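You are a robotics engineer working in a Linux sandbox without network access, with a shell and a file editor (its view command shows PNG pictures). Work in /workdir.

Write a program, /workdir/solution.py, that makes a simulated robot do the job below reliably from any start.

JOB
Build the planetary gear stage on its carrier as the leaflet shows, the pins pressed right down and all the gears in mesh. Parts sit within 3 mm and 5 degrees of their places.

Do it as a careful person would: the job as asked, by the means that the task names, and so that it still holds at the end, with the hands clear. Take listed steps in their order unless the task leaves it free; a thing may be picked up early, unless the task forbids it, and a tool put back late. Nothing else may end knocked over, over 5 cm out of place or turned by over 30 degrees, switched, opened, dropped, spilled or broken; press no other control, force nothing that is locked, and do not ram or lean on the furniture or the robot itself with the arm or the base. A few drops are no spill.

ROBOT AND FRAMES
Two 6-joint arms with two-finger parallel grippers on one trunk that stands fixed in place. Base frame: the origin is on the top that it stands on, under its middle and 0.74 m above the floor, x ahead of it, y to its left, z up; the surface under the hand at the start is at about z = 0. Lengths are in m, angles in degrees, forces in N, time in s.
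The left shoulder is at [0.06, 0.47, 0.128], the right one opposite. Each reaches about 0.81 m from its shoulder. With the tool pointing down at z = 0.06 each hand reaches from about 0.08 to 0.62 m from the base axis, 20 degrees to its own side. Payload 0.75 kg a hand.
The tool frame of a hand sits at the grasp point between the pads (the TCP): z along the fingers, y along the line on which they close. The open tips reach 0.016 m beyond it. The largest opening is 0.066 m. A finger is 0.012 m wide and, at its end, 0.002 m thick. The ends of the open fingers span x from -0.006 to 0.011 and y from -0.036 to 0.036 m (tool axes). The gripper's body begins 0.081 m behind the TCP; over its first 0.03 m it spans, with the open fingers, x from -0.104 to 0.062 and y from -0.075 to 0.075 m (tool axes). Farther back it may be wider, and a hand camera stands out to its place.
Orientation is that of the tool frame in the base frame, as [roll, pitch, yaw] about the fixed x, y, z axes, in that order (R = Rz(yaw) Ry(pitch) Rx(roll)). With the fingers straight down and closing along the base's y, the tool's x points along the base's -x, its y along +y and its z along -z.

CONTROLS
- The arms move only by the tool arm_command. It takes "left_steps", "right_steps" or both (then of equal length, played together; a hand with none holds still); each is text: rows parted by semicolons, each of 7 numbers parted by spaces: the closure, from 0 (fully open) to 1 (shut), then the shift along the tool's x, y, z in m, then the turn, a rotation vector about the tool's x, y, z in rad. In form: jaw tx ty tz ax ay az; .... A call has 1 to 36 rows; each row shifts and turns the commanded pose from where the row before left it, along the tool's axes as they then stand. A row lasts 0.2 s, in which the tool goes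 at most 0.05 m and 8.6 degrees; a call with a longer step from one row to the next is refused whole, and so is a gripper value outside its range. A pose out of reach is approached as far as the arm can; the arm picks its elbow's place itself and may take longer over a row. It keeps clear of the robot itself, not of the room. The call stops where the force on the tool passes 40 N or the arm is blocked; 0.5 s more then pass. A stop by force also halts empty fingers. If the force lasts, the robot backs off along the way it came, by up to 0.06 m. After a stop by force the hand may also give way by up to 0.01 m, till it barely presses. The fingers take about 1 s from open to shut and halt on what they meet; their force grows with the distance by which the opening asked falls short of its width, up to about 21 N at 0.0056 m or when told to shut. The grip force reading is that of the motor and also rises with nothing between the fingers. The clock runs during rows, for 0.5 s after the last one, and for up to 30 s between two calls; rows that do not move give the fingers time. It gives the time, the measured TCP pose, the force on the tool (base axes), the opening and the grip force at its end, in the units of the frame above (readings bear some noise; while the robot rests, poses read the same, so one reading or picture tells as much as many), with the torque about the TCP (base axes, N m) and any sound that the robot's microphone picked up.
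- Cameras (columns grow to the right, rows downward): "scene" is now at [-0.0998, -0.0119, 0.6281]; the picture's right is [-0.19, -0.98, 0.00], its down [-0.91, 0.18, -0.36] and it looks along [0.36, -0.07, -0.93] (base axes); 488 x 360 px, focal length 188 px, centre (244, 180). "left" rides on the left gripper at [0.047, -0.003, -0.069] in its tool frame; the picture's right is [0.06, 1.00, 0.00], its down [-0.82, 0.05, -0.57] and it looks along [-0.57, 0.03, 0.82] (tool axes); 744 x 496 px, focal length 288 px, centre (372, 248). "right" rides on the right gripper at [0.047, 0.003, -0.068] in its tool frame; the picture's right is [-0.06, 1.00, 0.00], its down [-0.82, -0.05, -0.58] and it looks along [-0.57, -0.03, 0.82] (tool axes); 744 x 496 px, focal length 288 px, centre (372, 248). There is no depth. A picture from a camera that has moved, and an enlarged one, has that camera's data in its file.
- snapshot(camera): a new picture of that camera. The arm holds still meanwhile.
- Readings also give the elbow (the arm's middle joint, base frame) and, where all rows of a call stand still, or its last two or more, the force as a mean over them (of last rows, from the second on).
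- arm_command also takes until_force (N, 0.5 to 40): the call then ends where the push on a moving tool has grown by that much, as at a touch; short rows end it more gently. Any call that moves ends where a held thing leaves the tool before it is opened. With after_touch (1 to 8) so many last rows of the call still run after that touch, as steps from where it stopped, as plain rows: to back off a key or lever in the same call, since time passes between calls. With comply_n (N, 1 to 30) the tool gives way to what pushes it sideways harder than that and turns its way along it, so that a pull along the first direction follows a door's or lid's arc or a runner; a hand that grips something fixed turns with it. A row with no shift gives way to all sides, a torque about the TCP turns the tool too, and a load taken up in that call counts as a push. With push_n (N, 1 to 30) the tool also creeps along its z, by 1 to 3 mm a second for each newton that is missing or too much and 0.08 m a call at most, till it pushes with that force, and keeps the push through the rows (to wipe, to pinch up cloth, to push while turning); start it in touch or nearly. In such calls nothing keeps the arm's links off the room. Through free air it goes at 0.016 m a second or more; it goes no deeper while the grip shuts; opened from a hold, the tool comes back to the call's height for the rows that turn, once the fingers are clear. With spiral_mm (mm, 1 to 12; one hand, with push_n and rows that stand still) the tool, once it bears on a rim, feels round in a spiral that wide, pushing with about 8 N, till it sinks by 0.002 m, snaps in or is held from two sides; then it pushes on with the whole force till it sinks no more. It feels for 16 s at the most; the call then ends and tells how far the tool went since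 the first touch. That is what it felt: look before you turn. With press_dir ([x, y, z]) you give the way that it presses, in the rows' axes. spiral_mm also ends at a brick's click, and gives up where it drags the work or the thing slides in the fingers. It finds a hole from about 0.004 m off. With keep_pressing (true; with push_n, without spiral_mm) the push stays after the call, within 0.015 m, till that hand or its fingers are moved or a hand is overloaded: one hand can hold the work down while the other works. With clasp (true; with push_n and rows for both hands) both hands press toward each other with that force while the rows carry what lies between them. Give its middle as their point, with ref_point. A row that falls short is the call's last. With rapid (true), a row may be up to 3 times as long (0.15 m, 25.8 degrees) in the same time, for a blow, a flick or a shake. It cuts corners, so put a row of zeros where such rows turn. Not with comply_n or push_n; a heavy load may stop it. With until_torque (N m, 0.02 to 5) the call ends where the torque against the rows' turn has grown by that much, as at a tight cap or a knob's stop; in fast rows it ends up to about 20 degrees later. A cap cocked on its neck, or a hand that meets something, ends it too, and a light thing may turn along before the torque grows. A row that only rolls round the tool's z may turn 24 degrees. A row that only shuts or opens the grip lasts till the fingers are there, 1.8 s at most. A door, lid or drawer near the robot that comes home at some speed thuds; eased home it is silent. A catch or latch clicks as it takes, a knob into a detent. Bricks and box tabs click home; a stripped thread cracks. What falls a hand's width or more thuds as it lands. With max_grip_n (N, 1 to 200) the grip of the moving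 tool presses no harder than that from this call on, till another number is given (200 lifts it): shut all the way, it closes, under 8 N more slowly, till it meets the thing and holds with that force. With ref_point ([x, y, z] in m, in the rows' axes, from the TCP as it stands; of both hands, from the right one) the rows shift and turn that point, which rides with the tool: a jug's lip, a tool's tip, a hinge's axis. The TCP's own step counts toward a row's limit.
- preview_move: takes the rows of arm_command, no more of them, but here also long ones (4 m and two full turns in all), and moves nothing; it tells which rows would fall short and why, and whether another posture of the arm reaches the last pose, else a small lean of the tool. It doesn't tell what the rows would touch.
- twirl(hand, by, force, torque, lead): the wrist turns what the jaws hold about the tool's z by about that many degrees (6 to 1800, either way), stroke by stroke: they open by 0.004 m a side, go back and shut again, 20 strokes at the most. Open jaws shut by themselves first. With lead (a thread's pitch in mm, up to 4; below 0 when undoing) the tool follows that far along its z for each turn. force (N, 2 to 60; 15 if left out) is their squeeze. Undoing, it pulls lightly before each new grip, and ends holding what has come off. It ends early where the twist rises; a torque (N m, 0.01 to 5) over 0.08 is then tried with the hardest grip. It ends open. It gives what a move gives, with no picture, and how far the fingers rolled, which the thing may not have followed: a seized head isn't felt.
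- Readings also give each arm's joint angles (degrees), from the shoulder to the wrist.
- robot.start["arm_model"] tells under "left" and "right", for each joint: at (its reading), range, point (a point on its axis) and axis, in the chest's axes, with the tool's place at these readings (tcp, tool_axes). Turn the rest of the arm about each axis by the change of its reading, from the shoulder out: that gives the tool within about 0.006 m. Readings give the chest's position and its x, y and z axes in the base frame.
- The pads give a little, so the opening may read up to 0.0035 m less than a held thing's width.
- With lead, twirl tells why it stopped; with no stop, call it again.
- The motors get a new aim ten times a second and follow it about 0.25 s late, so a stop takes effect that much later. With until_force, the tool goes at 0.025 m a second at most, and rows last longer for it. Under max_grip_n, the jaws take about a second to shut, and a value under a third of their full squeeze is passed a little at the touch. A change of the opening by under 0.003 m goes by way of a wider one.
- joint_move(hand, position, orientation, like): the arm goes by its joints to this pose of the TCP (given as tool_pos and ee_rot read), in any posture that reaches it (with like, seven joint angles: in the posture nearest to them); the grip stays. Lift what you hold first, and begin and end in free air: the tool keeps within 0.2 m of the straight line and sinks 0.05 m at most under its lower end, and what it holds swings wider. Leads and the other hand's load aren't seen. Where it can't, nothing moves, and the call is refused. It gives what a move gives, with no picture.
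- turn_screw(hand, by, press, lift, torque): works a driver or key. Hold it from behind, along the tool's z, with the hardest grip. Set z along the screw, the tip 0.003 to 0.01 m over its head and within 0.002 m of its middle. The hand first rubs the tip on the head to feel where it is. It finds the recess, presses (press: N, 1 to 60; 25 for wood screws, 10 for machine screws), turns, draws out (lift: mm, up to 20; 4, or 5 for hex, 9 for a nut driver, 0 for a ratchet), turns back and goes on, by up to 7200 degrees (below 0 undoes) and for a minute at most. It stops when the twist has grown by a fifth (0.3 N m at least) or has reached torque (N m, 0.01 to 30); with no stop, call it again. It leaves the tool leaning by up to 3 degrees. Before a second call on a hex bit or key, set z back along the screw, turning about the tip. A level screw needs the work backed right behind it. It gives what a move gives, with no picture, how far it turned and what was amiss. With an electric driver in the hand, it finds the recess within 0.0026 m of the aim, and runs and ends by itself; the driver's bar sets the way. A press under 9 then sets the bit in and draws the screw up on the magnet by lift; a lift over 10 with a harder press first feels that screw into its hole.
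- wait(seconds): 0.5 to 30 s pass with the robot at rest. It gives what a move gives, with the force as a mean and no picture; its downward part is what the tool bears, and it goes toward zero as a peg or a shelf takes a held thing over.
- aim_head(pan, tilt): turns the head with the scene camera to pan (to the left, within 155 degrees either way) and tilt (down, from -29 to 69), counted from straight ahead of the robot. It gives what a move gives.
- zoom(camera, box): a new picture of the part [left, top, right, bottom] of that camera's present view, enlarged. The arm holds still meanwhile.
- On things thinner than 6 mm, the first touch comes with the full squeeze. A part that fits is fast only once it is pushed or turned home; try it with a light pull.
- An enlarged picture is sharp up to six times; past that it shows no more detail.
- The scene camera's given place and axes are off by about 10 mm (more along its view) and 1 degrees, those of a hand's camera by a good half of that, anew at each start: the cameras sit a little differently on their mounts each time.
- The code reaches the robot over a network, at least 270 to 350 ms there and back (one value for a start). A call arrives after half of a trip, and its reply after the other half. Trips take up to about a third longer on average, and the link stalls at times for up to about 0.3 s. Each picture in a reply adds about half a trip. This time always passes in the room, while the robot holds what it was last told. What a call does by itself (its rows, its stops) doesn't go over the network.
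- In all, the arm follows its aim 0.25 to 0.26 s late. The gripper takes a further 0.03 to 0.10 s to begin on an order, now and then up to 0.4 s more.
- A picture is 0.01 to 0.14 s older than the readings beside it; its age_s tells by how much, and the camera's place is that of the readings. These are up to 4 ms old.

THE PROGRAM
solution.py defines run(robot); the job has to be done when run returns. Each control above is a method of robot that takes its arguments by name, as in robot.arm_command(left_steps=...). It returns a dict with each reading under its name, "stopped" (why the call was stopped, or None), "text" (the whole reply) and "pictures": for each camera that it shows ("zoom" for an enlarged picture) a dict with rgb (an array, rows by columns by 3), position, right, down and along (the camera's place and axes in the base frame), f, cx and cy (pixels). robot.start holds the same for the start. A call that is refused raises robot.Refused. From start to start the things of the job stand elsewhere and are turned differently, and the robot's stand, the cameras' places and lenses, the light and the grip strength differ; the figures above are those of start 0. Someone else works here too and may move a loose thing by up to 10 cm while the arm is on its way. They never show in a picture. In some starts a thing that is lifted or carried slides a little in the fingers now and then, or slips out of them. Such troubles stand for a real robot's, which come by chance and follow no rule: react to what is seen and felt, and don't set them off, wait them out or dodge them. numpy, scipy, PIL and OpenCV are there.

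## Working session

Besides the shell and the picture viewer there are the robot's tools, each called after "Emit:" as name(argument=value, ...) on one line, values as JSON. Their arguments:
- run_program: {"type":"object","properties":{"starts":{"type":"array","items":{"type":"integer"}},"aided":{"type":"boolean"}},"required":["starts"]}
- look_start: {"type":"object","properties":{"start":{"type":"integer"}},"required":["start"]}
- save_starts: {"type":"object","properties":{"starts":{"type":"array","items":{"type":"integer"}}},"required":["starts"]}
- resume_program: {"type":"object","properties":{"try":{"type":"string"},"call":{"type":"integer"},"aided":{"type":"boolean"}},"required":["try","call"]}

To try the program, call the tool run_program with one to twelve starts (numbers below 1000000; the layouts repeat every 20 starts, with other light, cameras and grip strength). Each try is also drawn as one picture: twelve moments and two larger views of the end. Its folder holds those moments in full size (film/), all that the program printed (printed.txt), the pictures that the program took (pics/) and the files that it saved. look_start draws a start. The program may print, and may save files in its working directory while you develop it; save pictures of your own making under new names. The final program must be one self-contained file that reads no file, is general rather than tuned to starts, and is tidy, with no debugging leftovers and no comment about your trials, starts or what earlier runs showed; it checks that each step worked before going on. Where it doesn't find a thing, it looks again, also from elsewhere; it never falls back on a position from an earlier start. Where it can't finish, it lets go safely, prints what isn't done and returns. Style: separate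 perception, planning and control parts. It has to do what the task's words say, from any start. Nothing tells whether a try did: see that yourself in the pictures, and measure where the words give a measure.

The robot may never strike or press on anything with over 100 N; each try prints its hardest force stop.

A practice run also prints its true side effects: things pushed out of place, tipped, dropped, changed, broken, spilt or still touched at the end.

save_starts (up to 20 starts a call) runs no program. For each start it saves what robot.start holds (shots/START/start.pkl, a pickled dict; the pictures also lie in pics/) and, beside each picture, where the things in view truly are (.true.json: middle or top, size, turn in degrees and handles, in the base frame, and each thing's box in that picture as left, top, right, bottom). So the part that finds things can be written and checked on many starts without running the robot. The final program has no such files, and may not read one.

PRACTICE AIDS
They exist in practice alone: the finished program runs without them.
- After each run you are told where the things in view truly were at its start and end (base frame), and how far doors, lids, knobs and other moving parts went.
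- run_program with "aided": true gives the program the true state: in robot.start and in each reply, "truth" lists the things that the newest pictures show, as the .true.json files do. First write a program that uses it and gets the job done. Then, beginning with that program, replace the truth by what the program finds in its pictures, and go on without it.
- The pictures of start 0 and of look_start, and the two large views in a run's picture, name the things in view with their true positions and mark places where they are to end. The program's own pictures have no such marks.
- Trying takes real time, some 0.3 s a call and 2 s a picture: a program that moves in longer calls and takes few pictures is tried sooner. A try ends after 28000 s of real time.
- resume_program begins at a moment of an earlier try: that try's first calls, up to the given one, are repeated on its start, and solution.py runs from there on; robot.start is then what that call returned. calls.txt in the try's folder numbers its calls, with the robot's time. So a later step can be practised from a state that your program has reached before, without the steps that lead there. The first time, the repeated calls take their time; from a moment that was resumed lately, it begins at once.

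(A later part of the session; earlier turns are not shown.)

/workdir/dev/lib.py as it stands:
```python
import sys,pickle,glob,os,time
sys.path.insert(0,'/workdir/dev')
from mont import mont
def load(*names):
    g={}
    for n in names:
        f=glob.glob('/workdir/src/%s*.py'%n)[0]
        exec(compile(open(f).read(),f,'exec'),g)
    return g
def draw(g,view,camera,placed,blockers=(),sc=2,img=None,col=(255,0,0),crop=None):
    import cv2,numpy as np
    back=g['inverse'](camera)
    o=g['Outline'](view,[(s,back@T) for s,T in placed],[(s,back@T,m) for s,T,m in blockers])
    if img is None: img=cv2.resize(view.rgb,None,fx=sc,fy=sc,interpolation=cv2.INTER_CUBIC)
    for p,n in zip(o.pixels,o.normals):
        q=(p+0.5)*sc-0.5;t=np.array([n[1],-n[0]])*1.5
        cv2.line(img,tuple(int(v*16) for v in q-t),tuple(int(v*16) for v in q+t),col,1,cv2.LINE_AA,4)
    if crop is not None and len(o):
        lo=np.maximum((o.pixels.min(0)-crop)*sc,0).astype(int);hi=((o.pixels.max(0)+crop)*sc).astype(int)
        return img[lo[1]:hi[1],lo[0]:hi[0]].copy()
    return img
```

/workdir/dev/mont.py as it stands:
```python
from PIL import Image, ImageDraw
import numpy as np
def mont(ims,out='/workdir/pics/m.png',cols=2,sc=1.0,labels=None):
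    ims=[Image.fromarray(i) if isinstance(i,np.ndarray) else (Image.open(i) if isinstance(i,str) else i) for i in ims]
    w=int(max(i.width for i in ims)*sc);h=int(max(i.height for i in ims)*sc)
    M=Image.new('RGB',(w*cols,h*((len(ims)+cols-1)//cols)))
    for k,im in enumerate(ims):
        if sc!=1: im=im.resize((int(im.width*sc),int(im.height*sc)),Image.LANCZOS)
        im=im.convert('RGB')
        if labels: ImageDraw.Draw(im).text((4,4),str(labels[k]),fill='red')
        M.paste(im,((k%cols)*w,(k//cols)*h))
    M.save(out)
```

Emit:
run_program(starts=[100,101,102,103,104,105,106,107,108,109], aided=true)

```text
start 100: the program ran to its end; ended at 13 s after 10 calls; force stops 0; side effects: none; picture: runs/008_start100/film.png
truly, at the start (base frame, m): flanged bronze bush middle [0.077, 0.088, 0.008], turned -70.0 degrees; planet gear middle [0.039, -0.145, 0.007], turned -62.0 degrees; flanged bronze bush middle [0.029, 0.171, 0.008], turned -88.0 degrees; planet gear middle [0.108, -0.314, 0.007], turned -75.0 degrees; flanged bronze bush middle [-0.023, 0.223, 0.008], turned -67.0 degrees; planet gear middle [-0.022, -0.289, 0.007], turned -106.0 degrees; sun gear shaft middle [0.215, -0.389, 0.036], turned -90.0 degrees; carrier plate middle [0.176, 0.289, 0.01], turned -45.0 degrees; ring gear middle [0.248, 0.102, 0.007], turned -102.0 degrees; planet pin middle [0.215, -0.251, 0.024], turned -90.0 degrees; planet pin middle [0.215, -0.293, 0.024], turned -90.0 degrees; planet pin middle [0.215, -0.335, 0.024], turned -90.0 degrees; steel parts dish middle [0.495, 0.43, 0.021], turned -90.0 degrees; paint brush middle [0.515, -0.51, 0.008], turned -76.0 degrees
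truly, at the end (base frame, m): flanged bronze bush middle [0.077, 0.088, 0.008], turned -70.0 degrees; planet gear middle [0.039, -0.145, 0.007], turned -62.0 degrees; flanged bronze bush middle [0.029, 0.171, 0.008], turned -88.0 degrees; planet gear middle [0.108, -0.314, 0.007], turned -75.0 degrees; flanged bronze bush middle [-0.023, 0.223, 0.008], turned -67.0 degrees; planet gear middle [-0.022, -0.289, 0.007], turned -106.0 degrees; sun gear shaft middle [0.215, -0.389, 0.036], turned -90.0 degrees; carrier plate middle [0.176, 0.289, 0.01], turned -45.0 degrees; ring gear middle [0.248, 0.102, 0.007], turned -102.0 degrees; planet pin middle [0.215, -0.251, 0.024], turned -90.0 degrees; planet pin middle [0.215, -0.293, 0.024], turned -90.0 degrees; planet pin middle [0.215, -0.335, 0.024], turned -90.0 degrees; steel parts dish middle [0.495, 0.43, 0.021], turned -90.0 degrees; paint brush middle [0.515, -0.51, 0.008], turned -76.0 degrees
[([22, 99, 172, 202], (360, 488, 3), 771.6)]

start 101: the program ran to its end; ended at 11 s after 10 calls; force stops 0; side effects: none; picture: runs/008_start101/film.png
truly, at the start (base frame, m): flanged bronze bush middle [0.014, 0.125, 0.008], turned -90.0 degrees; planet gear middle [0.013, -0.097, 0.007], turned -74.0 degrees; flanged bronze bush middle [-0.035, 0.134, 0.008], turned -53.0 degrees; planet gear middle [0.155, -0.215, 0.007], turned -91.0 degrees; flanged bronze bush middle [0.02, 0.169, 0.008], turned -110.0 degrees; planet gear middle [0.09, -0.25, 0.007], turned -43.0 degrees; sun gear shaft middle [0.215, -0.389, 0.036], turned -90.0 degrees; carrier plate middle [0.219, 0.238, 0.01], turned -95.0 degrees; ring gear middle [0.227, 0.1, 0.007], turned -101.0 degrees; steel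 parts dish middle [0.495, 0.43, 0.021], turned -90.0 degrees; paint brush middle [0.515, -0.51, 0.008], turned -76.0 degrees
truly, at the end (base frame, m): flanged bronze bush middle [0.014, 0.125, 0.008], turned -90.0 degrees; planet gear middle [0.013, -0.097, 0.007], turned -74.0 degrees; flanged bronze bush middle [-0.035, 0.134, 0.008], turned -53.0 degrees; planet gear middle [0.155, -0.215, 0.007], turned -91.0 degrees; flanged bronze bush middle [0.02, 0.169, 0.008], turned -110.0 degrees; planet gear middle [0.09, -0.25, 0.007], turned -43.0 degrees; sun gear shaft middle [0.215, -0.389, 0.036], turned -90.0 degrees; carrier plate middle [0.219, 0.238, 0.01], turned -95.0 degrees; ring gear middle [0.227, 0.1, 0.007], turned -101.0 degrees; steel parts dish middle [0.495, 0.43, 0.021], turned -90.0 degrees; paint brush middle [0.515, -0.51, 0.008], turned -76.0 degrees
[([66, 114, 187, 197], (360, 488, 3), 763.2)]

start 102: the program ran to its end; ended at 12 s after 10 calls; force stops 0; side effects: none; picture: runs/008_start102/film.png
truly, at the start (base frame, m): flanged bronze bush middle [0.023, 0.172, 0.008], turned -128.0 degrees; planet gear middle [0.006, -0.119, 0.007], turned -59.0 degrees; flanged bronze bush middle [-0.023, 0.192, 0.008], turned -84.0 degrees; planet gear middle [0.102, -0.194, 0.007], turned -117.0 degrees; flanged bronze bush middle [0.082, 0.266, 0.008], turned -89.0 degrees; planet gear middle [0.081, -0.312, 0.007], turned -53.0 degrees; sun gear shaft middle [0.215, -0.289, 0.036], turned -90.0 degrees; carrier plate middle [0.262, 0.368, 0.01], turned -98.0 degrees; ring gear middle [0.199, 0.219, 0.007], turned -119.0 degrees; planet pin middle [0.215, -0.193, 0.024], turned -90.0 degrees; steel parts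 dish middle [0.495, 0.53, 0.021], turned -90.0 degrees; paint brush middle [0.515, -0.41, 0.008], turned -76.0 degrees; gear stage leaflet middle [0.458, 0.144, 0.133], turned -84.0 degrees
truly, at the end (base frame, m): flanged bronze bush middle [0.023, 0.172, 0.008], turned -128.0 degrees; planet gear middle [0.006, -0.119, 0.007], turned -59.0 degrees; flanged bronze bush middle [-0.023, 0.192, 0.008], turned -84.0 degrees; planet gear middle [0.102, -0.194, 0.007], turned -117.0 degrees; flanged bronze bush middle [0.082, 0.266, 0.008], turned -89.0 degrees; planet gear middle [0.081, -0.312, 0.007], turned -53.0 degrees; sun gear shaft middle [0.215, -0.289, 0.036], turned -90.0 degrees; carrier plate middle [0.262, 0.368, 0.01], turned -98.0 degrees; ring gear middle [0.199, 0.219, 0.007], turned -119.0 degrees; planet pin middle [0.215, -0.235, 0.024], turned -90.0 degrees; steel parts dish middle [0.495, 0.53, 0.021], turned -90.0 degrees; paint brush middle [0.515, -0.41, 0.008], turned -76.0 degrees; gear stage leaflet middle [0.458, 0.144, 0.133], turned -84.0 degrees
[([38, 104, 177, 200], (360, 488, 3), 772.4)]

start 103: the program ran to its end; ended at 13 s after 10 calls; force stops 0; side effects: none; picture: runs/008_start103/film.png
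truly, at the start (base frame, m): flanged bronze bush middle [0.033, 0.095, 0.008], turned -114.0 degrees; planet gear middle [0.119, -0.218, 0.007], turned -110.0 degrees; flanged bronze bush middle [0.11, 0.072, 0.008], turned -91.0 degrees; planet gear middle [0.11, -0.303, 0.007], turned -95.0 degrees; flanged bronze bush middle [0.008, 0.162, 0.008], turned -117.0 degrees; planet gear middle [0.02, -0.299, 0.007], turned -43.0 degrees; sun gear shaft middle [0.215, -0.389, 0.036], turned -90.0 degrees; carrier plate middle [0.23, 0.341, 0.01], turned -97.0 degrees; ring gear middle [0.221, 0.113, 0.007], turned -93.0 degrees; planet pin middle [0.215, -0.251, 0.024], turned -90.0 degrees; planet pin middle [0.215, -0.293, 0.024], turned -90.0 degrees; planet pin middle [0.215, -0.335, 0.024], turned -90.0 degrees; steel parts dish middle [0.495, 0.43, 0.021], turned -90.0 degrees; gear stage leaflet middle [0.464, -0.139, 0.133], turned -99.0 degrees; paint brush middle [0.515, -0.51, 0.008], turned -76.0 degrees
truly, at the end (base frame, m): flanged bronze bush middle [0.033, 0.095, 0.008], turned -114.0 degrees; planet gear middle [0.119, -0.218, 0.007], turned -110.0 degrees; flanged bronze bush middle [0.11, 0.072, 0.008], turned -91.0 degrees; planet gear middle [0.11, -0.303, 0.007], turned -95.0 degrees; flanged bronze bush middle [0.008, 0.162, 0.008], turned -117.0 degrees; planet gear middle [0.02, -0.299, 0.007], turned -43.0 degrees; sun gear shaft middle [0.215, -0.389, 0.036], turned -90.0 degrees; carrier plate middle [0.23, 0.341, 0.01], turned -97.0 degrees; ring gear middle [0.221, 0.113, 0.007], turned -93.0 degrees; steel parts dish middle [0.495, 0.43, 0.021], turned -90.0 degrees; paint brush middle [0.515, -0.51, 0.008], turned -76.0 degrees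; gear stage leaflet middle [0.464, -0.139, 0.133], turned -99.0 degrees
[([70, 116, 188, 198], (360, 488, 3), 765.0)]

start 104: the program ran to its end; ended at 10 s after 10 calls; force stops 0; side effects: none; picture: runs/008_start104/film.png
truly, at the start (base frame, m): flanged bronze bush middle [0.001, 0.098, 0.008], turned -115.0 degrees; planet gear middle [0.014, -0.101, 0.007], turned -83.0 degrees; flanged bronze bush middle [0.094, 0.188, 0.008], turned -67.0 degrees; planet gear middle [0.107, -0.226, 0.007], turned -62.0 degrees; flanged bronze bush middle [0.14, 0.273, 0.008], turned -107.0 degrees; planet gear middle [-0.008, -0.26, 0.007], turned -45.0 degrees; sun gear shaft middle [0.215, -0.389, 0.036], turned -90.0 degrees; carrier plate middle [0.314, 0.284, 0.01], turned -57.0 degrees; ring gear middle [0.225, 0.104, 0.007], turned -115.0 degrees; planet pin middle [0.215, -0.251, 0.024], turned -90.0 degrees; planet pin middle [0.215, -0.293, 0.024], turned -90.0 degrees; planet pin middle [0.215, -0.335, 0.024], turned -90.0 degrees; steel parts dish middle [0.495, 0.43, 0.021], turned -90.0 degrees; paint brush middle [0.515, -0.51, 0.008], turned -76.0 degrees; gear stage leaflet middle [0.462, -0.118, 0.133], turned -78.0 degrees
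truly, at the end (base frame, m): flanged bronze bush middle [0.001, 0.098, 0.008], turned -115.0 degrees; planet gear middle [0.014, -0.101, 0.007], turned -83.0 degrees; flanged bronze bush middle [0.094, 0.188, 0.008], turned -67.0 degrees; planet gear middle [0.107, -0.226, 0.007], turned -62.0 degrees; flanged bronze bush middle [0.14, 0.273, 0.008], turned -107.0 degrees; planet gear middle [-0.008, -0.26, 0.007], turned -45.0 degrees; sun gear shaft middle [0.215, -0.389, 0.036], turned -90.0 degrees; carrier plate middle [0.314, 0.284, 0.01], turned -57.0 degrees; ring gear middle [0.225, 0.104, 0.007], turned -115.0 degrees; planet pin middle [0.215, -0.251, 0.024], turned -90.0 degrees; planet pin middle [0.215, -0.293, 0.024], turned -90.0 degrees; planet pin middle [0.215, -0.335, 0.024], turned -90.0 degrees; steel parts dish middle [0.495, 0.43, 0.021], turned -90.0 degrees; paint brush middle [0.515, -0.51, 0.008], turned -76.0 degrees; gear stage leaflet middle [0.462, -0.118, 0.133], turned -78.0 degrees
[([38, 104, 177, 200], (360, 488, 3), 773.5)]

start 105: the program ran to its end; ended at 12 s after 10 calls; force stops 0; side effects: none; picture: runs/008_start105/film.png
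truly, at the start (base frame, m): flanged bronze bush middle [0.044, 0.186, 0.008], turned -124.0 degrees; planet gear middle [0.165, -0.06, 0.007], turned -60.0 degrees; flanged bronze bush middle [-0.026, 0.187, 0.008], turned -103.0 degrees; planet gear middle [0.042, -0.186, 0.007], turned -81.0 degrees; flanged bronze bush middle [0.041, 0.309, 0.008], turned -124.0 degrees; planet gear middle [0.129, -0.314, 0.007], turned -112.0 degrees; sun gear shaft middle [0.215, -0.289, 0.036], turned -90.0 degrees; carrier plate middle [0.188, 0.379, 0.01], turned -99.0 degrees; ring gear middle [0.198, 0.245, 0.007], turned -84.0 degrees; steel parts dish middle [0.495, 0.53, 0.021], turned -90.0 degrees; paint brush middle [0.515, -0.41, 0.008], turned -76.0 degrees
truly, at the end (base frame, m): flanged bronze bush middle [0.044, 0.186, 0.008], turned -124.0 degrees; planet gear middle [0.165, -0.06, 0.007], turned -60.0 degrees; flanged bronze bush middle [-0.026, 0.187, 0.008], turned -103.0 degrees; planet gear middle [0.042, -0.186, 0.007], turned -81.0 degrees; flanged bronze bush middle [0.041, 0.309, 0.008], turned -124.0 degrees; planet gear middle [0.129, -0.314, 0.007], turned -112.0 degrees; sun gear shaft middle [0.215, -0.289, 0.036], turned -90.0 degrees; carrier plate middle [0.188, 0.379, 0.01], turned -99.0 degrees; ring gear middle [0.198, 0.245, 0.007], turned -84.0 degrees; steel parts dish middle [0.495, 0.53, 0.021], turned -90.0 degrees; paint brush middle [0.515, -0.41, 0.008], turned -76.0 degrees
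[([51, 109, 182, 199], (360, 488, 3), 766.9)]

start 106: the program ran to its end; ended at 11 s after 10 calls; force stops 0; side effects: none; picture: runs/008_start106/film.png
truly, at the start (base frame, m): flanged bronze bush middle [0.052, 0.11, 0.008], turned -105.0 degrees; planet gear middle [0.019, -0.111, 0.007], turned -72.0 degrees; flanged bronze bush middle [-0.007, 0.098, 0.008], turned -121.0 degrees; planet gear middle [0.075, -0.203, 0.007], turned -118.0 degrees; flanged bronze bush middle [-0.029, 0.256, 0.008], turned -95.0 degrees; planet gear middle [-0.028, -0.265, 0.007], turned -42.0 degrees; sun gear shaft middle [0.215, -0.389, 0.036], turned -90.0 degrees; carrier plate middle [0.207, 0.299, 0.01], turned -59.0 degrees; ring gear middle [0.203, 0.105, 0.007], turned -57.0 degrees; planet pin middle [0.215, -0.251, 0.024], turned -90.0 degrees; planet pin middle [0.215, -0.293, 0.024], turned -90.0 degrees; planet pin middle [0.215, -0.335, 0.024], turned -90.0 degrees; steel parts dish middle [0.495, 0.43, 0.021], turned -90.0 degrees; paint brush middle [0.515, -0.51, 0.008], turned -76.0 degrees
truly, at the end (base frame, m): flanged bronze bush middle [0.052, 0.11, 0.008], turned -105.0 degrees; planet gear middle [0.019, -0.111, 0.007], turned -72.0 degrees; flanged bronze bush middle [-0.007, 0.098, 0.008], turned -121.0 degrees; planet gear middle [0.075, -0.203, 0.007], turned -118.0 degrees; flanged bronze bush middle [-0.029, 0.256, 0.008], turned -95.0 degrees; planet gear middle [-0.028, -0.265, 0.007], turned -42.0 degrees; sun gear shaft middle [0.215, -0.389, 0.036], turned -90.0 degrees; carrier plate middle [0.207, 0.299, 0.01], turned -59.0 degrees; ring gear middle [0.203, 0.105, 0.007], turned -57.0 degrees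; planet pin middle [0.215, -0.251, 0.024], turned -90.0 degrees; planet pin middle [0.215, -0.293, 0.024], turned -90.0 degrees; planet pin middle [0.215, -0.335, 0.024], turned -90.0 degrees; steel parts dish middle [0.495, 0.43, 0.021], turned -90.0 degrees; paint brush middle [0.515, -0.51, 0.008], turned -76.0 degrees
[([15, 96, 170, 202], (360, 488, 3), 770.6)]

start 107: the program ran to its end; ended at 18 s after 11 calls; force stops 0; side effects: none; picture: runs/008_start107/film.png
truly, at the start (base frame, m): flanged bronze bush middle [0.1, 0.144, 0.008], turned -95.0 degrees; planet gear middle [0.135, -0.174, 0.007], turned -86.0 degrees; flanged bronze bush middle [0.023, 0.096, 0.008], turned -66.0 degrees; planet gear middle [0.014, -0.239, 0.007], turned -97.0 degrees; flanged bronze bush middle [0.065, 0.288, 0.008], turned -109.0 degrees; planet gear middle [0.01, -0.318, 0.007], turned -88.0 degrees; sun gear shaft middle [0.215, -0.389, 0.036], turned -90.0 degrees; carrier plate middle [0.218, 0.34, 0.01], turned -47.0 degrees; ring gear middle [0.217, 0.159, 0.007], turned -81.0 degrees; planet pin middle [0.215, -0.251, 0.024], turned -90.0 degrees; planet pin middle [0.215, -0.293, 0.024], turned -90.0 degrees; planet pin middle [0.215, -0.335, 0.024], turned -90.0 degrees; gear stage leaflet middle [0.465, 0.016, 0.133], turned -100.0 degrees; paint brush middle [0.515, -0.51, 0.008], turned -76.0 degrees
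truly, at the end (base frame, m): flanged bronze bush middle [0.1, 0.144, 0.008], turned -95.0 degrees; planet gear middle [0.135, -0.174, 0.007], turned -86.0 degrees; flanged bronze bush middle [0.023, 0.096, 0.008], turned -66.0 degrees; planet gear middle [0.014, -0.239, 0.007], turned -97.0 degrees; flanged bronze bush middle [0.065, 0.288, 0.008], turned -109.0 degrees; planet gear middle [0.01, -0.318, 0.007], turned -88.0 degrees; sun gear shaft middle [0.215, -0.389, 0.036], turned -90.0 degrees; carrier plate middle [0.218, 0.34, 0.01], turned -47.0 degrees; ring gear middle [0.217, 0.159, 0.007], turned -81.0 degrees; planet pin middle [0.215, -0.251, 0.024], turned -90.0 degrees; planet pin middle [0.215, -0.293, 0.024], turned -90.0 degrees; planet pin middle [0.215, -0.335, 0.024], turned -90.0 degrees; steel parts dish middle [0.495, 0.43, 0.021], turned -90.0 degrees; paint brush middle [0.515, -0.51, 0.008], turned -76.0 degrees
[([39, 105, 178, 200], (360, 488, 3), 766.2)]

start 108: the program ran to its end; ended at 12 s after 10 calls; force stops 0; side effects: none; picture: runs/008_start108/film.png
truly, at the start (base frame, m): flanged bronze bush middle [0.096, 0.112, 0.008], turned -53.0 degrees; planet gear middle [0.139, -0.232, 0.007], turned -76.0 degrees; flanged bronze bush middle [0.037, 0.19, 0.008], turned -117.0 degrees; planet gear middle [0.059, -0.251, 0.007], turned -54.0 degrees; flanged bronze bush middle [-0.033, 0.237, 0.008], turned -52.0 degrees; planet gear middle [0.127, -0.312, 0.007], turned -79.0 degrees; sun gear shaft middle [0.215, -0.389, 0.036], turned -90.0 degrees; carrier plate middle [0.251, 0.322, 0.01], turned -75.0 degrees; ring gear middle [0.216, 0.133, 0.007], turned -110.0 degrees; planet pin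 middle [0.215, -0.251, 0.024], turned -90.0 degrees; planet pin middle [0.215, -0.293, 0.024], turned -90.0 degrees; planet pin middle [0.215, -0.335, 0.024], turned -90.0 degrees; steel parts dish middle [0.495, 0.43, 0.021], turned -90.0 degrees; paint brush middle [0.515, -0.51, 0.008], turned -76.0 degrees; gear stage leaflet middle [0.466, -0.079, 0.133], turned -79.0 degrees
truly, at the end (base frame, m): flanged bronze bush middle [0.096, 0.112, 0.008], turned -53.0 degrees; planet gear middle [0.139, -0.232, 0.007], turned -76.0 degrees; flanged bronze bush middle [0.037, 0.19, 0.008], turned -117.0 degrees; planet gear middle [0.059, -0.251, 0.007], turned -54.0 degrees; flanged bronze bush middle [-0.033, 0.237, 0.008], turned -52.0 degrees; planet gear middle [0.127, -0.312, 0.007], turned -79.0 degrees; sun gear shaft middle [0.215, -0.389, 0.036], turned -90.0 degrees; carrier plate middle [0.251, 0.322, 0.01], turned -75.0 degrees; ring gear middle [0.216, 0.133, 0.007], turned -110.0 degrees; planet pin middle [0.215, -0.251, 0.024], turned -90.0 degrees; planet pin middle [0.215, -0.293, 0.024], turned -90.0 degrees; planet pin middle [0.215, -0.335, 0.024], turned -90.0 degrees; steel parts dish middle [0.495, 0.43, 0.021], turned -90.0 degrees; paint brush middle [0.515, -0.51, 0.008], turned -76.0 degrees
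[([41, 105, 178, 199], (360, 488, 3), 771.2)]

start 109: the program ran to its end; ended at 20 s after 11 calls; force stops 0; side effects: none; picture: runs/008_start109/film.png
truly, at the start (base frame, m): flanged bronze bush middle [0.08, 0.224, 0.008], turned -81.0 degrees; planet gear middle [0.229, -0.064, 0.007], turned -97.0 degrees; flanged bronze bush middle [0.018, 0.3, 0.008], turned -105.0 degrees; planet gear middle [0.059, -0.105, 0.007], turned -66.0 degrees; flanged bronze bush middle [-0.041, 0.259, 0.008], turned -121.0 degrees; planet gear middle [0.099, -0.308, 0.007], turned -95.0 degrees; sun gear shaft middle [0.215, -0.289, 0.036], turned -90.0 degrees; carrier plate middle [0.247, 0.436, 0.01], turned -42.0 degrees; ring gear middle [0.195, 0.241, 0.007], turned -107.0 degrees; gear stage leaflet middle [0.456, 0.087, 0.133], turned -92.0 degrees; paint brush middle [0.515, -0.41, 0.008], turned -76.0 degrees
truly, at the end (base frame, m): flanged bronze bush middle [0.08, 0.224, 0.008], turned -81.0 degrees; planet gear middle [0.229, -0.064, 0.007], turned -97.0 degrees; flanged bronze bush middle [0.018, 0.3, 0.008], turned -105.0 degrees; planet gear middle [0.059, -0.105, 0.007], turned -66.0 degrees; flanged bronze bush middle [-0.041, 0.259, 0.008], turned -121.0 degrees; planet gear middle [0.099, -0.308, 0.007], turned -95.0 degrees; sun gear shaft middle [0.215, -0.289, 0.036], turned -90.0 degrees; carrier plate middle [0.247, 0.436, 0.01], turned -42.0 degrees; ring gear middle [0.195, 0.241, 0.007], turned -107.0 degrees; steel parts dish middle [0.495, 0.53, 0.021], turned -90.0 degrees; paint brush middle [0.515, -0.41, 0.008], turned -76.0 degrees
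[([66, 114, 187, 197], (360, 488, 3), 764.2)]
```

Emit:
run_program(starts=[110,111,112,113,114,115,116,117,118,119], aided=true)

```text
start 110: the program ran to its end; ended at 14 s after 10 calls; force stops 0; side effects: none; picture: runs/009_start110/film.png
truly, at the start (base frame, m): flanged bronze bush middle [0.012, 0.096, 0.008], turned -105.0 degrees; planet gear middle [-0.007, -0.158, 0.007], turned -82.0 degrees; flanged bronze bush middle [0.032, 0.229, 0.008], turned -93.0 degrees; planet gear middle [0.123, -0.169, 0.007], turned -47.0 degrees; flanged bronze bush middle [0.02, 0.325, 0.008], turned -79.0 degrees; planet gear middle [0.052, -0.214, 0.007], turned -90.0 degrees; sun gear shaft middle [0.215, -0.339, 0.036], turned -90.0 degrees; carrier plate middle [0.24, 0.309, 0.01], turned -31.0 degrees; ring gear middle [0.173, 0.172, 0.007], turned -97.0 degrees; planet pin middle [0.215, -0.201, 0.024], turned -90.0 degrees; planet pin middle [0.215, -0.243, 0.024], turned -90.0 degrees; planet pin middle [0.215, -0.285, 0.024], turned -90.0 degrees; steel parts dish middle [0.495, 0.48, 0.021], turned -90.0 degrees; gear stage leaflet middle [0.434, -0.102, 0.133], turned -88.0 degrees; paint brush middle [0.515, -0.46, 0.008], turned -76.0 degrees
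truly, at the end (base frame, m): flanged bronze bush middle [0.012, 0.096, 0.008], turned -105.0 degrees; planet gear middle [-0.007, -0.158, 0.007], turned -82.0 degrees; flanged bronze bush middle [0.032, 0.229, 0.008], turned -93.0 degrees; planet gear middle [0.123, -0.169, 0.007], turned -47.0 degrees; flanged bronze bush middle [0.02, 0.325, 0.008], turned -79.0 degrees; planet gear middle [0.052, -0.214, 0.007], turned -90.0 degrees; sun gear shaft middle [0.215, -0.339, 0.036], turned -90.0 degrees; carrier plate middle [0.24, 0.309, 0.01], turned -31.0 degrees; ring gear middle [0.173, 0.172, 0.007], turned -97.0 degrees; planet pin middle [0.215, -0.201, 0.024], turned -90.0 degrees; planet pin middle [0.215, -0.243, 0.024], turned -90.0 degrees; planet pin middle [0.215, -0.285, 0.024], turned -90.0 degrees; steel parts dish middle [0.495, 0.48, 0.021], turned -90.0 degrees; paint brush middle [0.515, -0.46, 0.008], turned -76.0 degrees; gear stage leaflet middle [0.434, -0.102, 0.133], turned -88.0 degrees
[([24, 99, 173, 202], (360, 488, 3), 770.3)]

start 111: the program ran to its end; ended at 22 s after 11 calls; force stops 0; side effects: none; picture: runs/009_start111/film.png
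truly, at the start (base frame, m): flanged bronze bush middle [0.024, 0.218, 0.008], turned -86.0 degrees; planet gear middle [0.033, -0.086, 0.007], turned -70.0 degrees; flanged bronze bush middle [0.076, 0.179, 0.008], turned -121.0 degrees; planet gear middle [0.125, -0.192, 0.007], turned -96.0 degrees; flanged bronze bush middle [0.07, 0.296, 0.008], turned -72.0 degrees; planet gear middle [0.127, -0.316, 0.007], turned -75.0 degrees; sun gear shaft middle [0.215, -0.289, 0.036], turned -90.0 degrees; carrier plate middle [0.24, 0.394, 0.01], turned -83.0 degrees; ring gear middle [0.234, 0.21, 0.007], turned -70.0 degrees; planet pin middle [0.215, -0.151, 0.024], turned -90.0 degrees; planet pin middle [0.215, -0.193, 0.024], turned -90.0 degrees; planet pin middle [0.215, -0.235, 0.024], turned -90.0 degrees; gear stage leaflet middle [0.431, 0.149, 0.133], turned -91.0 degrees; paint brush middle [0.515, -0.41, 0.008], turned -76.0 degrees
truly, at the end (base frame, m): flanged bronze bush middle [0.024, 0.218, 0.008], turned -86.0 degrees; planet gear middle [0.033, -0.086, 0.007], turned -70.0 degrees; flanged bronze bush middle [0.076, 0.179, 0.008], turned -121.0 degrees; planet gear middle [0.125, -0.192, 0.007], turned -96.0 degrees; flanged bronze bush middle [0.07, 0.296, 0.008], turned -72.0 degrees; planet gear middle [0.127, -0.316, 0.007], turned -75.0 degrees; sun gear shaft middle [0.215, -0.289, 0.036], turned -90.0 degrees; carrier plate middle [0.24, 0.394, 0.01], turned -83.0 degrees; ring gear middle [0.234, 0.21, 0.007], turned -70.0 degrees; steel parts dish middle [0.495, 0.53, 0.021], turned -90.0 degrees; paint brush middle [0.515, -0.41, 0.008], turned -76.0 degrees; gear stage leaflet middle [0.431, 0.149, 0.133], turned -91.0 degrees
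[([61, 113, 185, 198], (360, 488, 3), 766.0)]

start 112: the program ran to its end; ended at 11 s after 10 calls; force stops 0; side effects: none; picture: runs/009_start112/film.png
truly, at the start (base frame, m): flanged bronze bush middle [0.117, 0.08, 0.008], turned -104.0 degrees; planet gear middle [-0.019, -0.151, 0.007], turned -71.0 degrees; flanged bronze bush middle [0.108, 0.226, 0.008], turned -64.0 degrees; planet gear middle [0.115, -0.283, 0.007], turned -109.0 degrees; flanged bronze bush middle [0.073, 0.292, 0.008], turned -93.0 degrees; planet gear middle [-0.007, -0.28, 0.007], turned -99.0 degrees; sun gear shaft middle [0.215, -0.389, 0.036], turned -90.0 degrees; carrier plate middle [0.191, 0.33, 0.01], turned -33.0 degrees; ring gear middle [0.221, 0.146, 0.007], turned -84.0 degrees; steel parts dish middle [0.495, 0.43, 0.021], turned -90.0 degrees; paint brush middle [0.515, -0.51, 0.008], turned -76.0 degrees
truly, at the end (base frame, m): flanged bronze bush middle [0.117, 0.08, 0.008], turned -104.0 degrees; planet gear middle [-0.019, -0.151, 0.007], turned -71.0 degrees; flanged bronze bush middle [0.108, 0.226, 0.008], turned -64.0 degrees; planet gear middle [0.115, -0.283, 0.007], turned -109.0 degrees; flanged bronze bush middle [0.073, 0.292, 0.008], turned -93.0 degrees; planet gear middle [-0.007, -0.28, 0.007], turned -99.0 degrees; sun gear shaft middle [0.215, -0.389, 0.036], turned -90.0 degrees; carrier plate middle [0.191, 0.33, 0.01], turned -33.0 degrees; ring gear middle [0.221, 0.146, 0.007], turned -84.0 degrees; steel parts dish middle [0.495, 0.43, 0.021], turned -90.0 degrees; paint brush middle [0.515, -0.51, 0.008], turned -76.0 degrees
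[([64, 114, 186, 198], (360, 488, 3), 765.6)]

start 113: the program ran to its end; ended at 21 s after 11 calls; force stops 0; side effects: none; picture: runs/009_start113/film.png
truly, at the start (base frame, m): flanged bronze bush middle [0.002, 0.192, 0.008], turned -76.0 degrees; planet gear middle [0.164, -0.1, 0.007], turned -112.0 degrees; flanged bronze bush middle [0.05, 0.193, 0.008], turned -118.0 degrees; planet gear middle [0.083, -0.158, 0.007], turned -58.0 degrees; flanged bronze bush middle [-0.046, 0.273, 0.008], turned -96.0 degrees; planet gear middle [0.094, -0.279, 0.007], turned -88.0 degrees; sun gear shaft middle [0.215, -0.289, 0.036], turned -90.0 degrees; carrier plate middle [0.279, 0.417, 0.01], turned -54.0 degrees; ring gear middle [0.232, 0.21, 0.007], turned -107.0 degrees; planet pin middle [0.215, -0.151, 0.024], turned -90.0 degrees; planet pin middle [0.215, -0.193, 0.024], turned -90.0 degrees; planet pin middle [0.215, -0.235, 0.024], turned -90.0 degrees; gear stage leaflet middle [0.461, 0.119, 0.133], turned -98.0 degrees; paint brush middle [0.515, -0.41, 0.008], turned -76.0 degrees
truly, at the end (base frame, m): flanged bronze bush middle [0.002, 0.192, 0.008], turned -76.0 degrees; planet gear middle [0.164, -0.1, 0.007], turned -112.0 degrees; flanged bronze bush middle [0.05, 0.193, 0.008], turned -118.0 degrees; planet gear middle [0.083, -0.158, 0.007], turned -58.0 degrees; flanged bronze bush middle [-0.046, 0.273, 0.008], turned -96.0 degrees; planet gear middle [0.094, -0.279, 0.007], turned -88.0 degrees; sun gear shaft middle [0.215, -0.289, 0.036], turned -90.0 degrees; carrier plate middle [0.279, 0.417, 0.01], turned -54.0 degrees; ring gear middle [0.232, 0.21, 0.007], turned -107.0 degrees; planet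 pin middle [0.215, -0.151, 0.024], turned -90.0 degrees; planet pin middle [0.215, -0.193, 0.024], turned -90.0 degrees; planet pin middle [0.215, -0.235, 0.024], turned -90.0 degrees; steel parts dish middle [0.495, 0.53, 0.021], turned -90.0 degrees; paint brush middle [0.515, -0.41, 0.008], turned -76.0 degrees; gear stage leaflet middle [0.461, 0.119, 0.133], turned -98.0 degrees
[([14, 95, 169, 203], (360, 488, 3), 774.9)]

start 114: the program ran to its end; ended at 21 s after 11 calls; force stops 0; side effects: none; picture: runs/009_start114/film.png
truly, at the start (base frame, m): flanged bronze bush middle [0.041, 0.09, 0.008], turned -66.0 degrees; planet gear middle [0.143, -0.181, 0.007], turned -58.0 degrees; flanged bronze bush middle [0.062, 0.177, 0.008], turned -83.0 degrees; planet gear middle [0.074, -0.284, 0.007], turned -98.0 degrees; flanged bronze bush middle [-0.027, 0.12, 0.008], turned -66.0 degrees; planet gear middle [0.006, -0.304, 0.007], turned -72.0 degrees; sun gear shaft middle [0.215, -0.389, 0.036], turned -90.0 degrees; carrier plate middle [0.191, 0.342, 0.01], turned -70.0 degrees; ring gear middle [0.197, 0.131, 0.007], turned -104.0 degrees; planet pin middle [0.215, -0.251, 0.024], turned -90.0 degrees; planet pin middle [0.215, -0.293, 0.024], turned -90.0 degrees; planet pin middle [0.215, -0.335, 0.024], turned -90.0 degrees; gear stage leaflet middle [0.44, 0.022, 0.133], turned -81.0 degrees; paint brush middle [0.515, -0.51, 0.008], turned -76.0 degrees
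truly, at the end (base frame, m): flanged bronze bush middle [0.041, 0.09, 0.008], turned -66.0 degrees; planet gear middle [0.143, -0.181, 0.007], turned -58.0 degrees; flanged bronze bush middle [0.062, 0.177, 0.008], turned -83.0 degrees; planet gear middle [0.074, -0.284, 0.007], turned -98.0 degrees; flanged bronze bush middle [-0.027, 0.12, 0.008], turned -66.0 degrees; planet gear middle [0.006, -0.304, 0.007], turned -72.0 degrees; sun gear shaft middle [0.215, -0.389, 0.036], turned -90.0 degrees; carrier plate middle [0.191, 0.342, 0.01], turned -70.0 degrees; ring gear middle [0.197, 0.131, 0.007], turned -104.0 degrees; planet pin middle [0.215, -0.251, 0.024], turned -90.0 degrees; planet pin middle [0.215, -0.293, 0.024], turned -90.0 degrees; planet pin middle [0.215, -0.335, 0.024], turned -90.0 degrees; steel parts dish middle [0.495, 0.43, 0.021], turned -90.0 degrees; paint brush middle [0.515, -0.51, 0.008], turned -76.0 degrees
[([14, 96, 169, 203], (360, 488, 3), 772.3)]

start 115: the program ran to its end; ended at 11 s after 10 calls; force stops 0; side effects: none; picture: runs/009_start115/film.png
truly, at the start (base frame, m): flanged bronze bush middle [0.05, 0.101, 0.008], turned -110.0 degrees; planet gear middle [0.092, -0.146, 0.007], turned -66.0 degrees; flanged bronze bush middle [0.106, 0.218, 0.008], turned -83.0 degrees; planet gear middle [0.11, -0.24, 0.007], turned -71.0 degrees; flanged bronze bush middle [-0.02, 0.24, 0.008], turned -114.0 degrees; planet gear middle [-0.023, -0.314, 0.007], turned -106.0 degrees; sun gear shaft middle [0.215, -0.339, 0.036], turned -90.0 degrees; carrier plate middle [0.186, 0.337, 0.01], turned -70.0 degrees; ring gear middle [0.247, 0.168, 0.007], turned -93.0 degrees; planet pin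 middle [0.215, -0.201, 0.024], turned -90.0 degrees; planet pin middle [0.215, -0.243, 0.024], turned -90.0 degrees; planet pin middle [0.215, -0.285, 0.024], turned -90.0 degrees; steel parts dish middle [0.495, 0.48, 0.021], turned -90.0 degrees; paint brush middle [0.515, -0.46, 0.008], turned -76.0 degrees; gear stage leaflet middle [0.464, -0.054, 0.133], turned -93.0 degrees
truly, at the end (base frame, m): flanged bronze bush middle [0.05, 0.101, 0.008], turned -110.0 degrees; planet gear middle [0.092, -0.146, 0.007], turned -66.0 degrees; flanged bronze bush middle [0.106, 0.218, 0.008], turned -83.0 degrees; planet gear middle [0.11, -0.24, 0.007], turned -71.0 degrees; flanged bronze bush middle [-0.02, 0.24, 0.008], turned -114.0 degrees; planet gear middle [-0.023, -0.314, 0.007], turned -106.0 degrees; sun gear shaft middle [0.215, -0.339, 0.036], turned -90.0 degrees; carrier plate middle [0.186, 0.337, 0.01], turned -70.0 degrees; ring gear middle [0.247, 0.168, 0.007], turned -93.0 degrees; planet pin middle [0.215, -0.201, 0.024], turned -90.0 degrees; planet pin middle [0.215, -0.243, 0.024], turned -90.0 degrees; planet pin middle [0.215, -0.285, 0.024], turned -90.0 degrees; steel parts dish middle [0.495, 0.48, 0.021], turned -90.0 degrees; paint brush middle [0.515, -0.46, 0.008], turned -76.0 degrees
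[([29, 101, 174, 201], (360, 488, 3), 770.9)]

start 116: the program ran to its end; ended at 22 s after 11 calls; force stops 0; side effects: none; picture: runs/009_start116/film.png
truly, at the start (base frame, m): flanged bronze bush middle [0.25, -0.24, 0.008], turned 104.0 degrees; planet gear middle [0.241, 0.057, 0.007], turned 126.0 degrees; flanged bronze bush middle [0.255, -0.319, 0.008], turned 72.0 degrees; planet gear middle [0.24, 0.147, 0.007], turned 112.0 degrees; flanged bronze bush middle [0.141, -0.281, 0.008], turned 73.0 degrees; planet gear middle [0.131, 0.145, 0.007], turned 92.0 degrees; sun gear shaft middle [0.035, 0.239, 0.036], turned 90.0 degrees; carrier plate middle [0.199, -0.472, 0.01], turned 92.0 degrees; ring gear middle [0.02, -0.243, 0.007], turned 64.0 degrees; planet pin middle [0.035, 0.101, 0.024], turned 90.0 degrees; planet pin middle [0.035, 0.143, 0.024], turned 90.0 degrees; planet pin middle [0.035, 0.185, 0.024], turned 90.0 degrees
truly, at the end (base frame, m): flanged bronze bush middle [0.25, -0.24, 0.008], turned 104.0 degrees; planet gear middle [0.241, 0.057, 0.007], turned 126.0 degrees; flanged bronze bush middle [0.255, -0.319, 0.008], turned 72.0 degrees; planet gear middle [0.24, 0.147, 0.007], turned 112.0 degrees; flanged bronze bush middle [0.141, -0.281, 0.008], turned 73.0 degrees; planet gear middle [0.131, 0.145, 0.007], turned 92.0 degrees; sun gear shaft middle [0.035, 0.239, 0.036], turned 90.0 degrees; carrier plate middle [0.199, -0.472, 0.01], turned 92.0 degrees; ring gear middle [0.02, -0.243, 0.007], turned 64.0 degrees; planet pin middle [0.035, 0.185, 0.024], turned 90.0 degrees
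[([42, 106, 179, 200], (360, 488, 3), 769.3)]

start 117: the program ran to its end; ended at 15 s after 10 calls; force stops 0; side effects: none; picture: runs/009_start117/film.png
truly, at the start (base frame, m): flanged bronze bush middle [0.098, 0.135, 0.008], turned -112.0 degrees; planet gear middle [0.18, -0.157, 0.007], turned -102.0 degrees; flanged bronze bush middle [0.149, 0.249, 0.008], turned -54.0 degrees; planet gear middle [0.046, -0.249, 0.007], turned -107.0 degrees; flanged bronze bush middle [0.082, 0.3, 0.008], turned -72.0 degrees; planet gear middle [0.143, -0.256, 0.007], turned -108.0 degrees; sun gear shaft middle [0.215, -0.389, 0.036], turned -90.0 degrees; carrier plate middle [0.271, 0.308, 0.01], turned -32.0 degrees; ring gear middle [0.218, 0.122, 0.007], turned -98.0 degrees; planet pin middle [0.215, -0.251, 0.024], turned -90.0 degrees; planet pin middle [0.215, -0.293, 0.024], turned -90.0 degrees; planet pin middle [0.215, -0.335, 0.024], turned -90.0 degrees; steel parts dish middle [0.495, 0.43, 0.021], turned -90.0 degrees; gear stage leaflet middle [0.455, -0.012, 0.133], turned -105.0 degrees
truly, at the end (base frame, m): flanged bronze bush middle [0.098, 0.135, 0.008], turned -112.0 degrees; planet gear middle [0.18, -0.157, 0.007], turned -102.0 degrees; flanged bronze bush middle [0.149, 0.249, 0.008], turned -54.0 degrees; planet gear middle [0.046, -0.249, 0.007], turned -107.0 degrees; flanged bronze bush middle [0.082, 0.3, 0.008], turned -72.0 degrees; planet gear middle [0.143, -0.256, 0.007], turned -108.0 degrees; sun gear shaft middle [0.215, -0.389, 0.036], turned -90.0 degrees; carrier plate middle [0.271, 0.308, 0.01], turned -32.0 degrees; ring gear middle [0.218, 0.122, 0.007], turned -98.0 degrees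; planet pin middle [0.215, -0.251, 0.024], turned -90.0 degrees; planet pin middle [0.215, -0.293, 0.024], turned -90.0 degrees; planet pin middle [0.215, -0.335, 0.024], turned -90.0 degrees; steel parts dish middle [0.495, 0.43, 0.021], turned -90.0 degrees; paint brush middle [0.515, -0.51, 0.008], turned -76.0 degrees
[([9, 94, 167, 203], (360, 488, 3), 777.2)]

start 118: the program ran to its end; ended at 12 s after 10 calls; force stops 0; side effects: none; picture: runs/009_start118/film.png
truly, at the start (base frame, m): flanged bronze bush middle [0.116, 0.098, 0.008], turned -62.0 degrees; planet gear middle [0.041, -0.223, 0.007], turned -79.0 degrees; flanged bronze bush middle [0.151, 0.25, 0.008], turned -75.0 degrees; planet gear middle [0.086, -0.29, 0.007], turned -121.0 degrees; flanged bronze bush middle [0.038, 0.145, 0.008], turned -64.0 degrees; planet gear middle [0.154, -0.34, 0.007], turned -69.0 degrees; sun gear shaft middle [0.215, -0.389, 0.036], turned -90.0 degrees; carrier plate middle [0.295, 0.271, 0.01], turned -98.0 degrees; ring gear middle [0.244, 0.105, 0.007], turned -74.0 degrees; planet pin middle [0.215, -0.251, 0.024], turned -90.0 degrees; planet pin middle [0.215, -0.293, 0.024], turned -90.0 degrees; planet pin middle [0.215, -0.335, 0.024], turned -90.0 degrees; steel parts dish middle [0.495, 0.43, 0.021], turned -90.0 degrees; paint brush middle [0.515, -0.51, 0.008], turned -76.0 degrees; gear stage leaflet middle [0.476, -0.069, 0.133], turned -81.0 degrees
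truly, at the end (base frame, m): flanged bronze bush middle [0.116, 0.098, 0.008], turned -62.0 degrees; planet gear middle [0.041, -0.223, 0.007], turned -79.0 degrees; flanged bronze bush middle [0.151, 0.25, 0.008], turned -75.0 degrees; planet gear middle [0.086, -0.29, 0.007], turned -121.0 degrees; flanged bronze bush middle [0.038, 0.145, 0.008], turned -64.0 degrees; planet gear middle [0.154, -0.34, 0.007], turned -69.0 degrees; sun gear shaft middle [0.215, -0.389, 0.036], turned -90.0 degrees; carrier plate middle [0.295, 0.271, 0.01], turned -98.0 degrees; ring gear middle [0.244, 0.105, 0.007], turned -74.0 degrees; planet pin middle [0.215, -0.251, 0.024], turned -90.0 degrees; planet pin middle [0.215, -0.293, 0.024], turned -90.0 degrees; planet pin middle [0.215, -0.335, 0.024], turned -90.0 degrees; steel parts dish middle [0.495, 0.43, 0.021], turned -90.0 degrees; paint brush middle [0.515, -0.51, 0.008], turned -76.0 degrees
[([13, 95, 169, 202], (360, 488, 3), 773.3)]

start 119: the program ran to its end; ended at 13 s after 10 calls; force stops 0; side effects: none; picture: runs/009_start119/film.png
truly, at the start (base frame, m): flanged bronze bush middle [0.052, 0.138, 0.008], turned -116.0 degrees; planet gear middle [0.101, -0.173, 0.007], turned -86.0 degrees; flanged bronze bush middle [-0.002, 0.169, 0.008], turned -94.0 degrees; planet gear middle [0.058, -0.263, 0.007], turned -90.0 degrees; flanged bronze bush middle [-0.023, 0.259, 0.008], turned -91.0 degrees; planet gear middle [0.005, -0.339, 0.007], turned -109.0 degrees; sun gear shaft middle [0.215, -0.389, 0.036], turned -90.0 degrees; carrier plate middle [0.148, 0.317, 0.01], turned -72.0 degrees; ring gear middle [0.228, 0.14, 0.007], turned -65.0 degrees; planet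 pin middle [0.215, -0.251, 0.024], turned -90.0 degrees; planet pin middle [0.215, -0.293, 0.024], turned -90.0 degrees; planet pin middle [0.215, -0.335, 0.024], turned -90.0 degrees; steel parts dish middle [0.495, 0.43, 0.021], turned -90.0 degrees; paint brush middle [0.515, -0.51, 0.008], turned -76.0 degrees; gear stage leaflet middle [0.474, -0.053, 0.133], turned -99.0 degrees
truly, at the end (base frame, m): flanged bronze bush middle [0.052, 0.138, 0.008], turned -116.0 degrees; planet gear middle [0.101, -0.173, 0.007], turned -86.0 degrees; flanged bronze bush middle [-0.002, 0.169, 0.008], turned -94.0 degrees; planet gear middle [0.058, -0.263, 0.007], turned -90.0 degrees; flanged bronze bush middle [-0.023, 0.259, 0.008], turned -91.0 degrees; planet gear middle [0.005, -0.339, 0.007], turned -109.0 degrees; sun gear shaft middle [0.215, -0.389, 0.036], turned -90.0 degrees; carrier plate middle [0.148, 0.317, 0.01], turned -72.0 degrees; ring gear middle [0.228, 0.14, 0.007], turned -65.0 degrees; steel parts dish middle [0.495, 0.43, 0.021], turned -90.0 degrees; paint brush middle [0.515, -0.51, 0.008], turned -76.0 degrees
[([62, 113, 185, 198], (360, 488, 3), 768.3)]
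```

```bash
cd /workdir/dev; cat > scn.py <<'EOF'
from lib import *
import numpy as np,cv2
def scenes():
    for i in range(100,120):
        f=glob.glob(f'/workdir/runs/*_start{i}/scene.pkl')[0]
        full,tr,pics=pickle.load(open(f,'rb'))
        th={}
        for T in [tr]+[p[2] for p in pics]:
            for t in (T if isinstance(T,list) else (T or {}).get('things',[]) if isinstance(T,dict) else []): th[(t['name'],tuple(t['centre']))]=t
        yield i,full,[p[1] for p in pics],list(th.values())
def stitch(pics,f=760):
    lo=np.min([[-p['cx']/p['f'],-p['cy']/p['f']] for p in pics],0);hi=np.max([[(p['rgb'].shape[1]-p['cx'])/p['f'],(p['rgb'].shape[0]-p['cy'])/p['f']] for p in pics],0)
    size=((hi-lo)*f).astype(int);c=-lo*f;rgb=np.zeros((size[1],size[0],3),np.uint8)
    for p in pics:
        s=f/p['f'];A=np.array([[s,0,c[0]-0.5-s*(p['cx']-0.5)],[0,s,c[1]-0.5-s*(p['cy']-0.5)]])
        cv2.warpAffine(p['rgb'],A,tuple(size),rgb,cv2.INTER_LINEAR,cv2.BORDER_TRANSPARENT)
    return dict(pics[0],rgb=rgb,f=f,cx=c[0],cy=c[1])
if __name__=='__main__':
    ims={}
    for i,full,pics,th in scenes():
        ims[i]=stitch(pics)['rgb']
    print(len(th),th[0],ims[119].shape)
    mont([ims[i] for i in(101,104,111,116)],cols=2,sc=0.7)
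    mont([ims[i] for i in ims if i not in(101,104,111,116)],cols=4,sc=0.33,out='/workdir/pics/m2.png')
EOF
python3 scn.py
```

```text
14 {'name': 'flanged bronze bush', 'centre': [0.052, 0.138, 0.008], 'size': [0.024, 0.024, 0.016], 'yaw': -116.0, 'tilt': 0, 'foot_top_z': [0.0, 0.017]} (676, 1420, 3)
```

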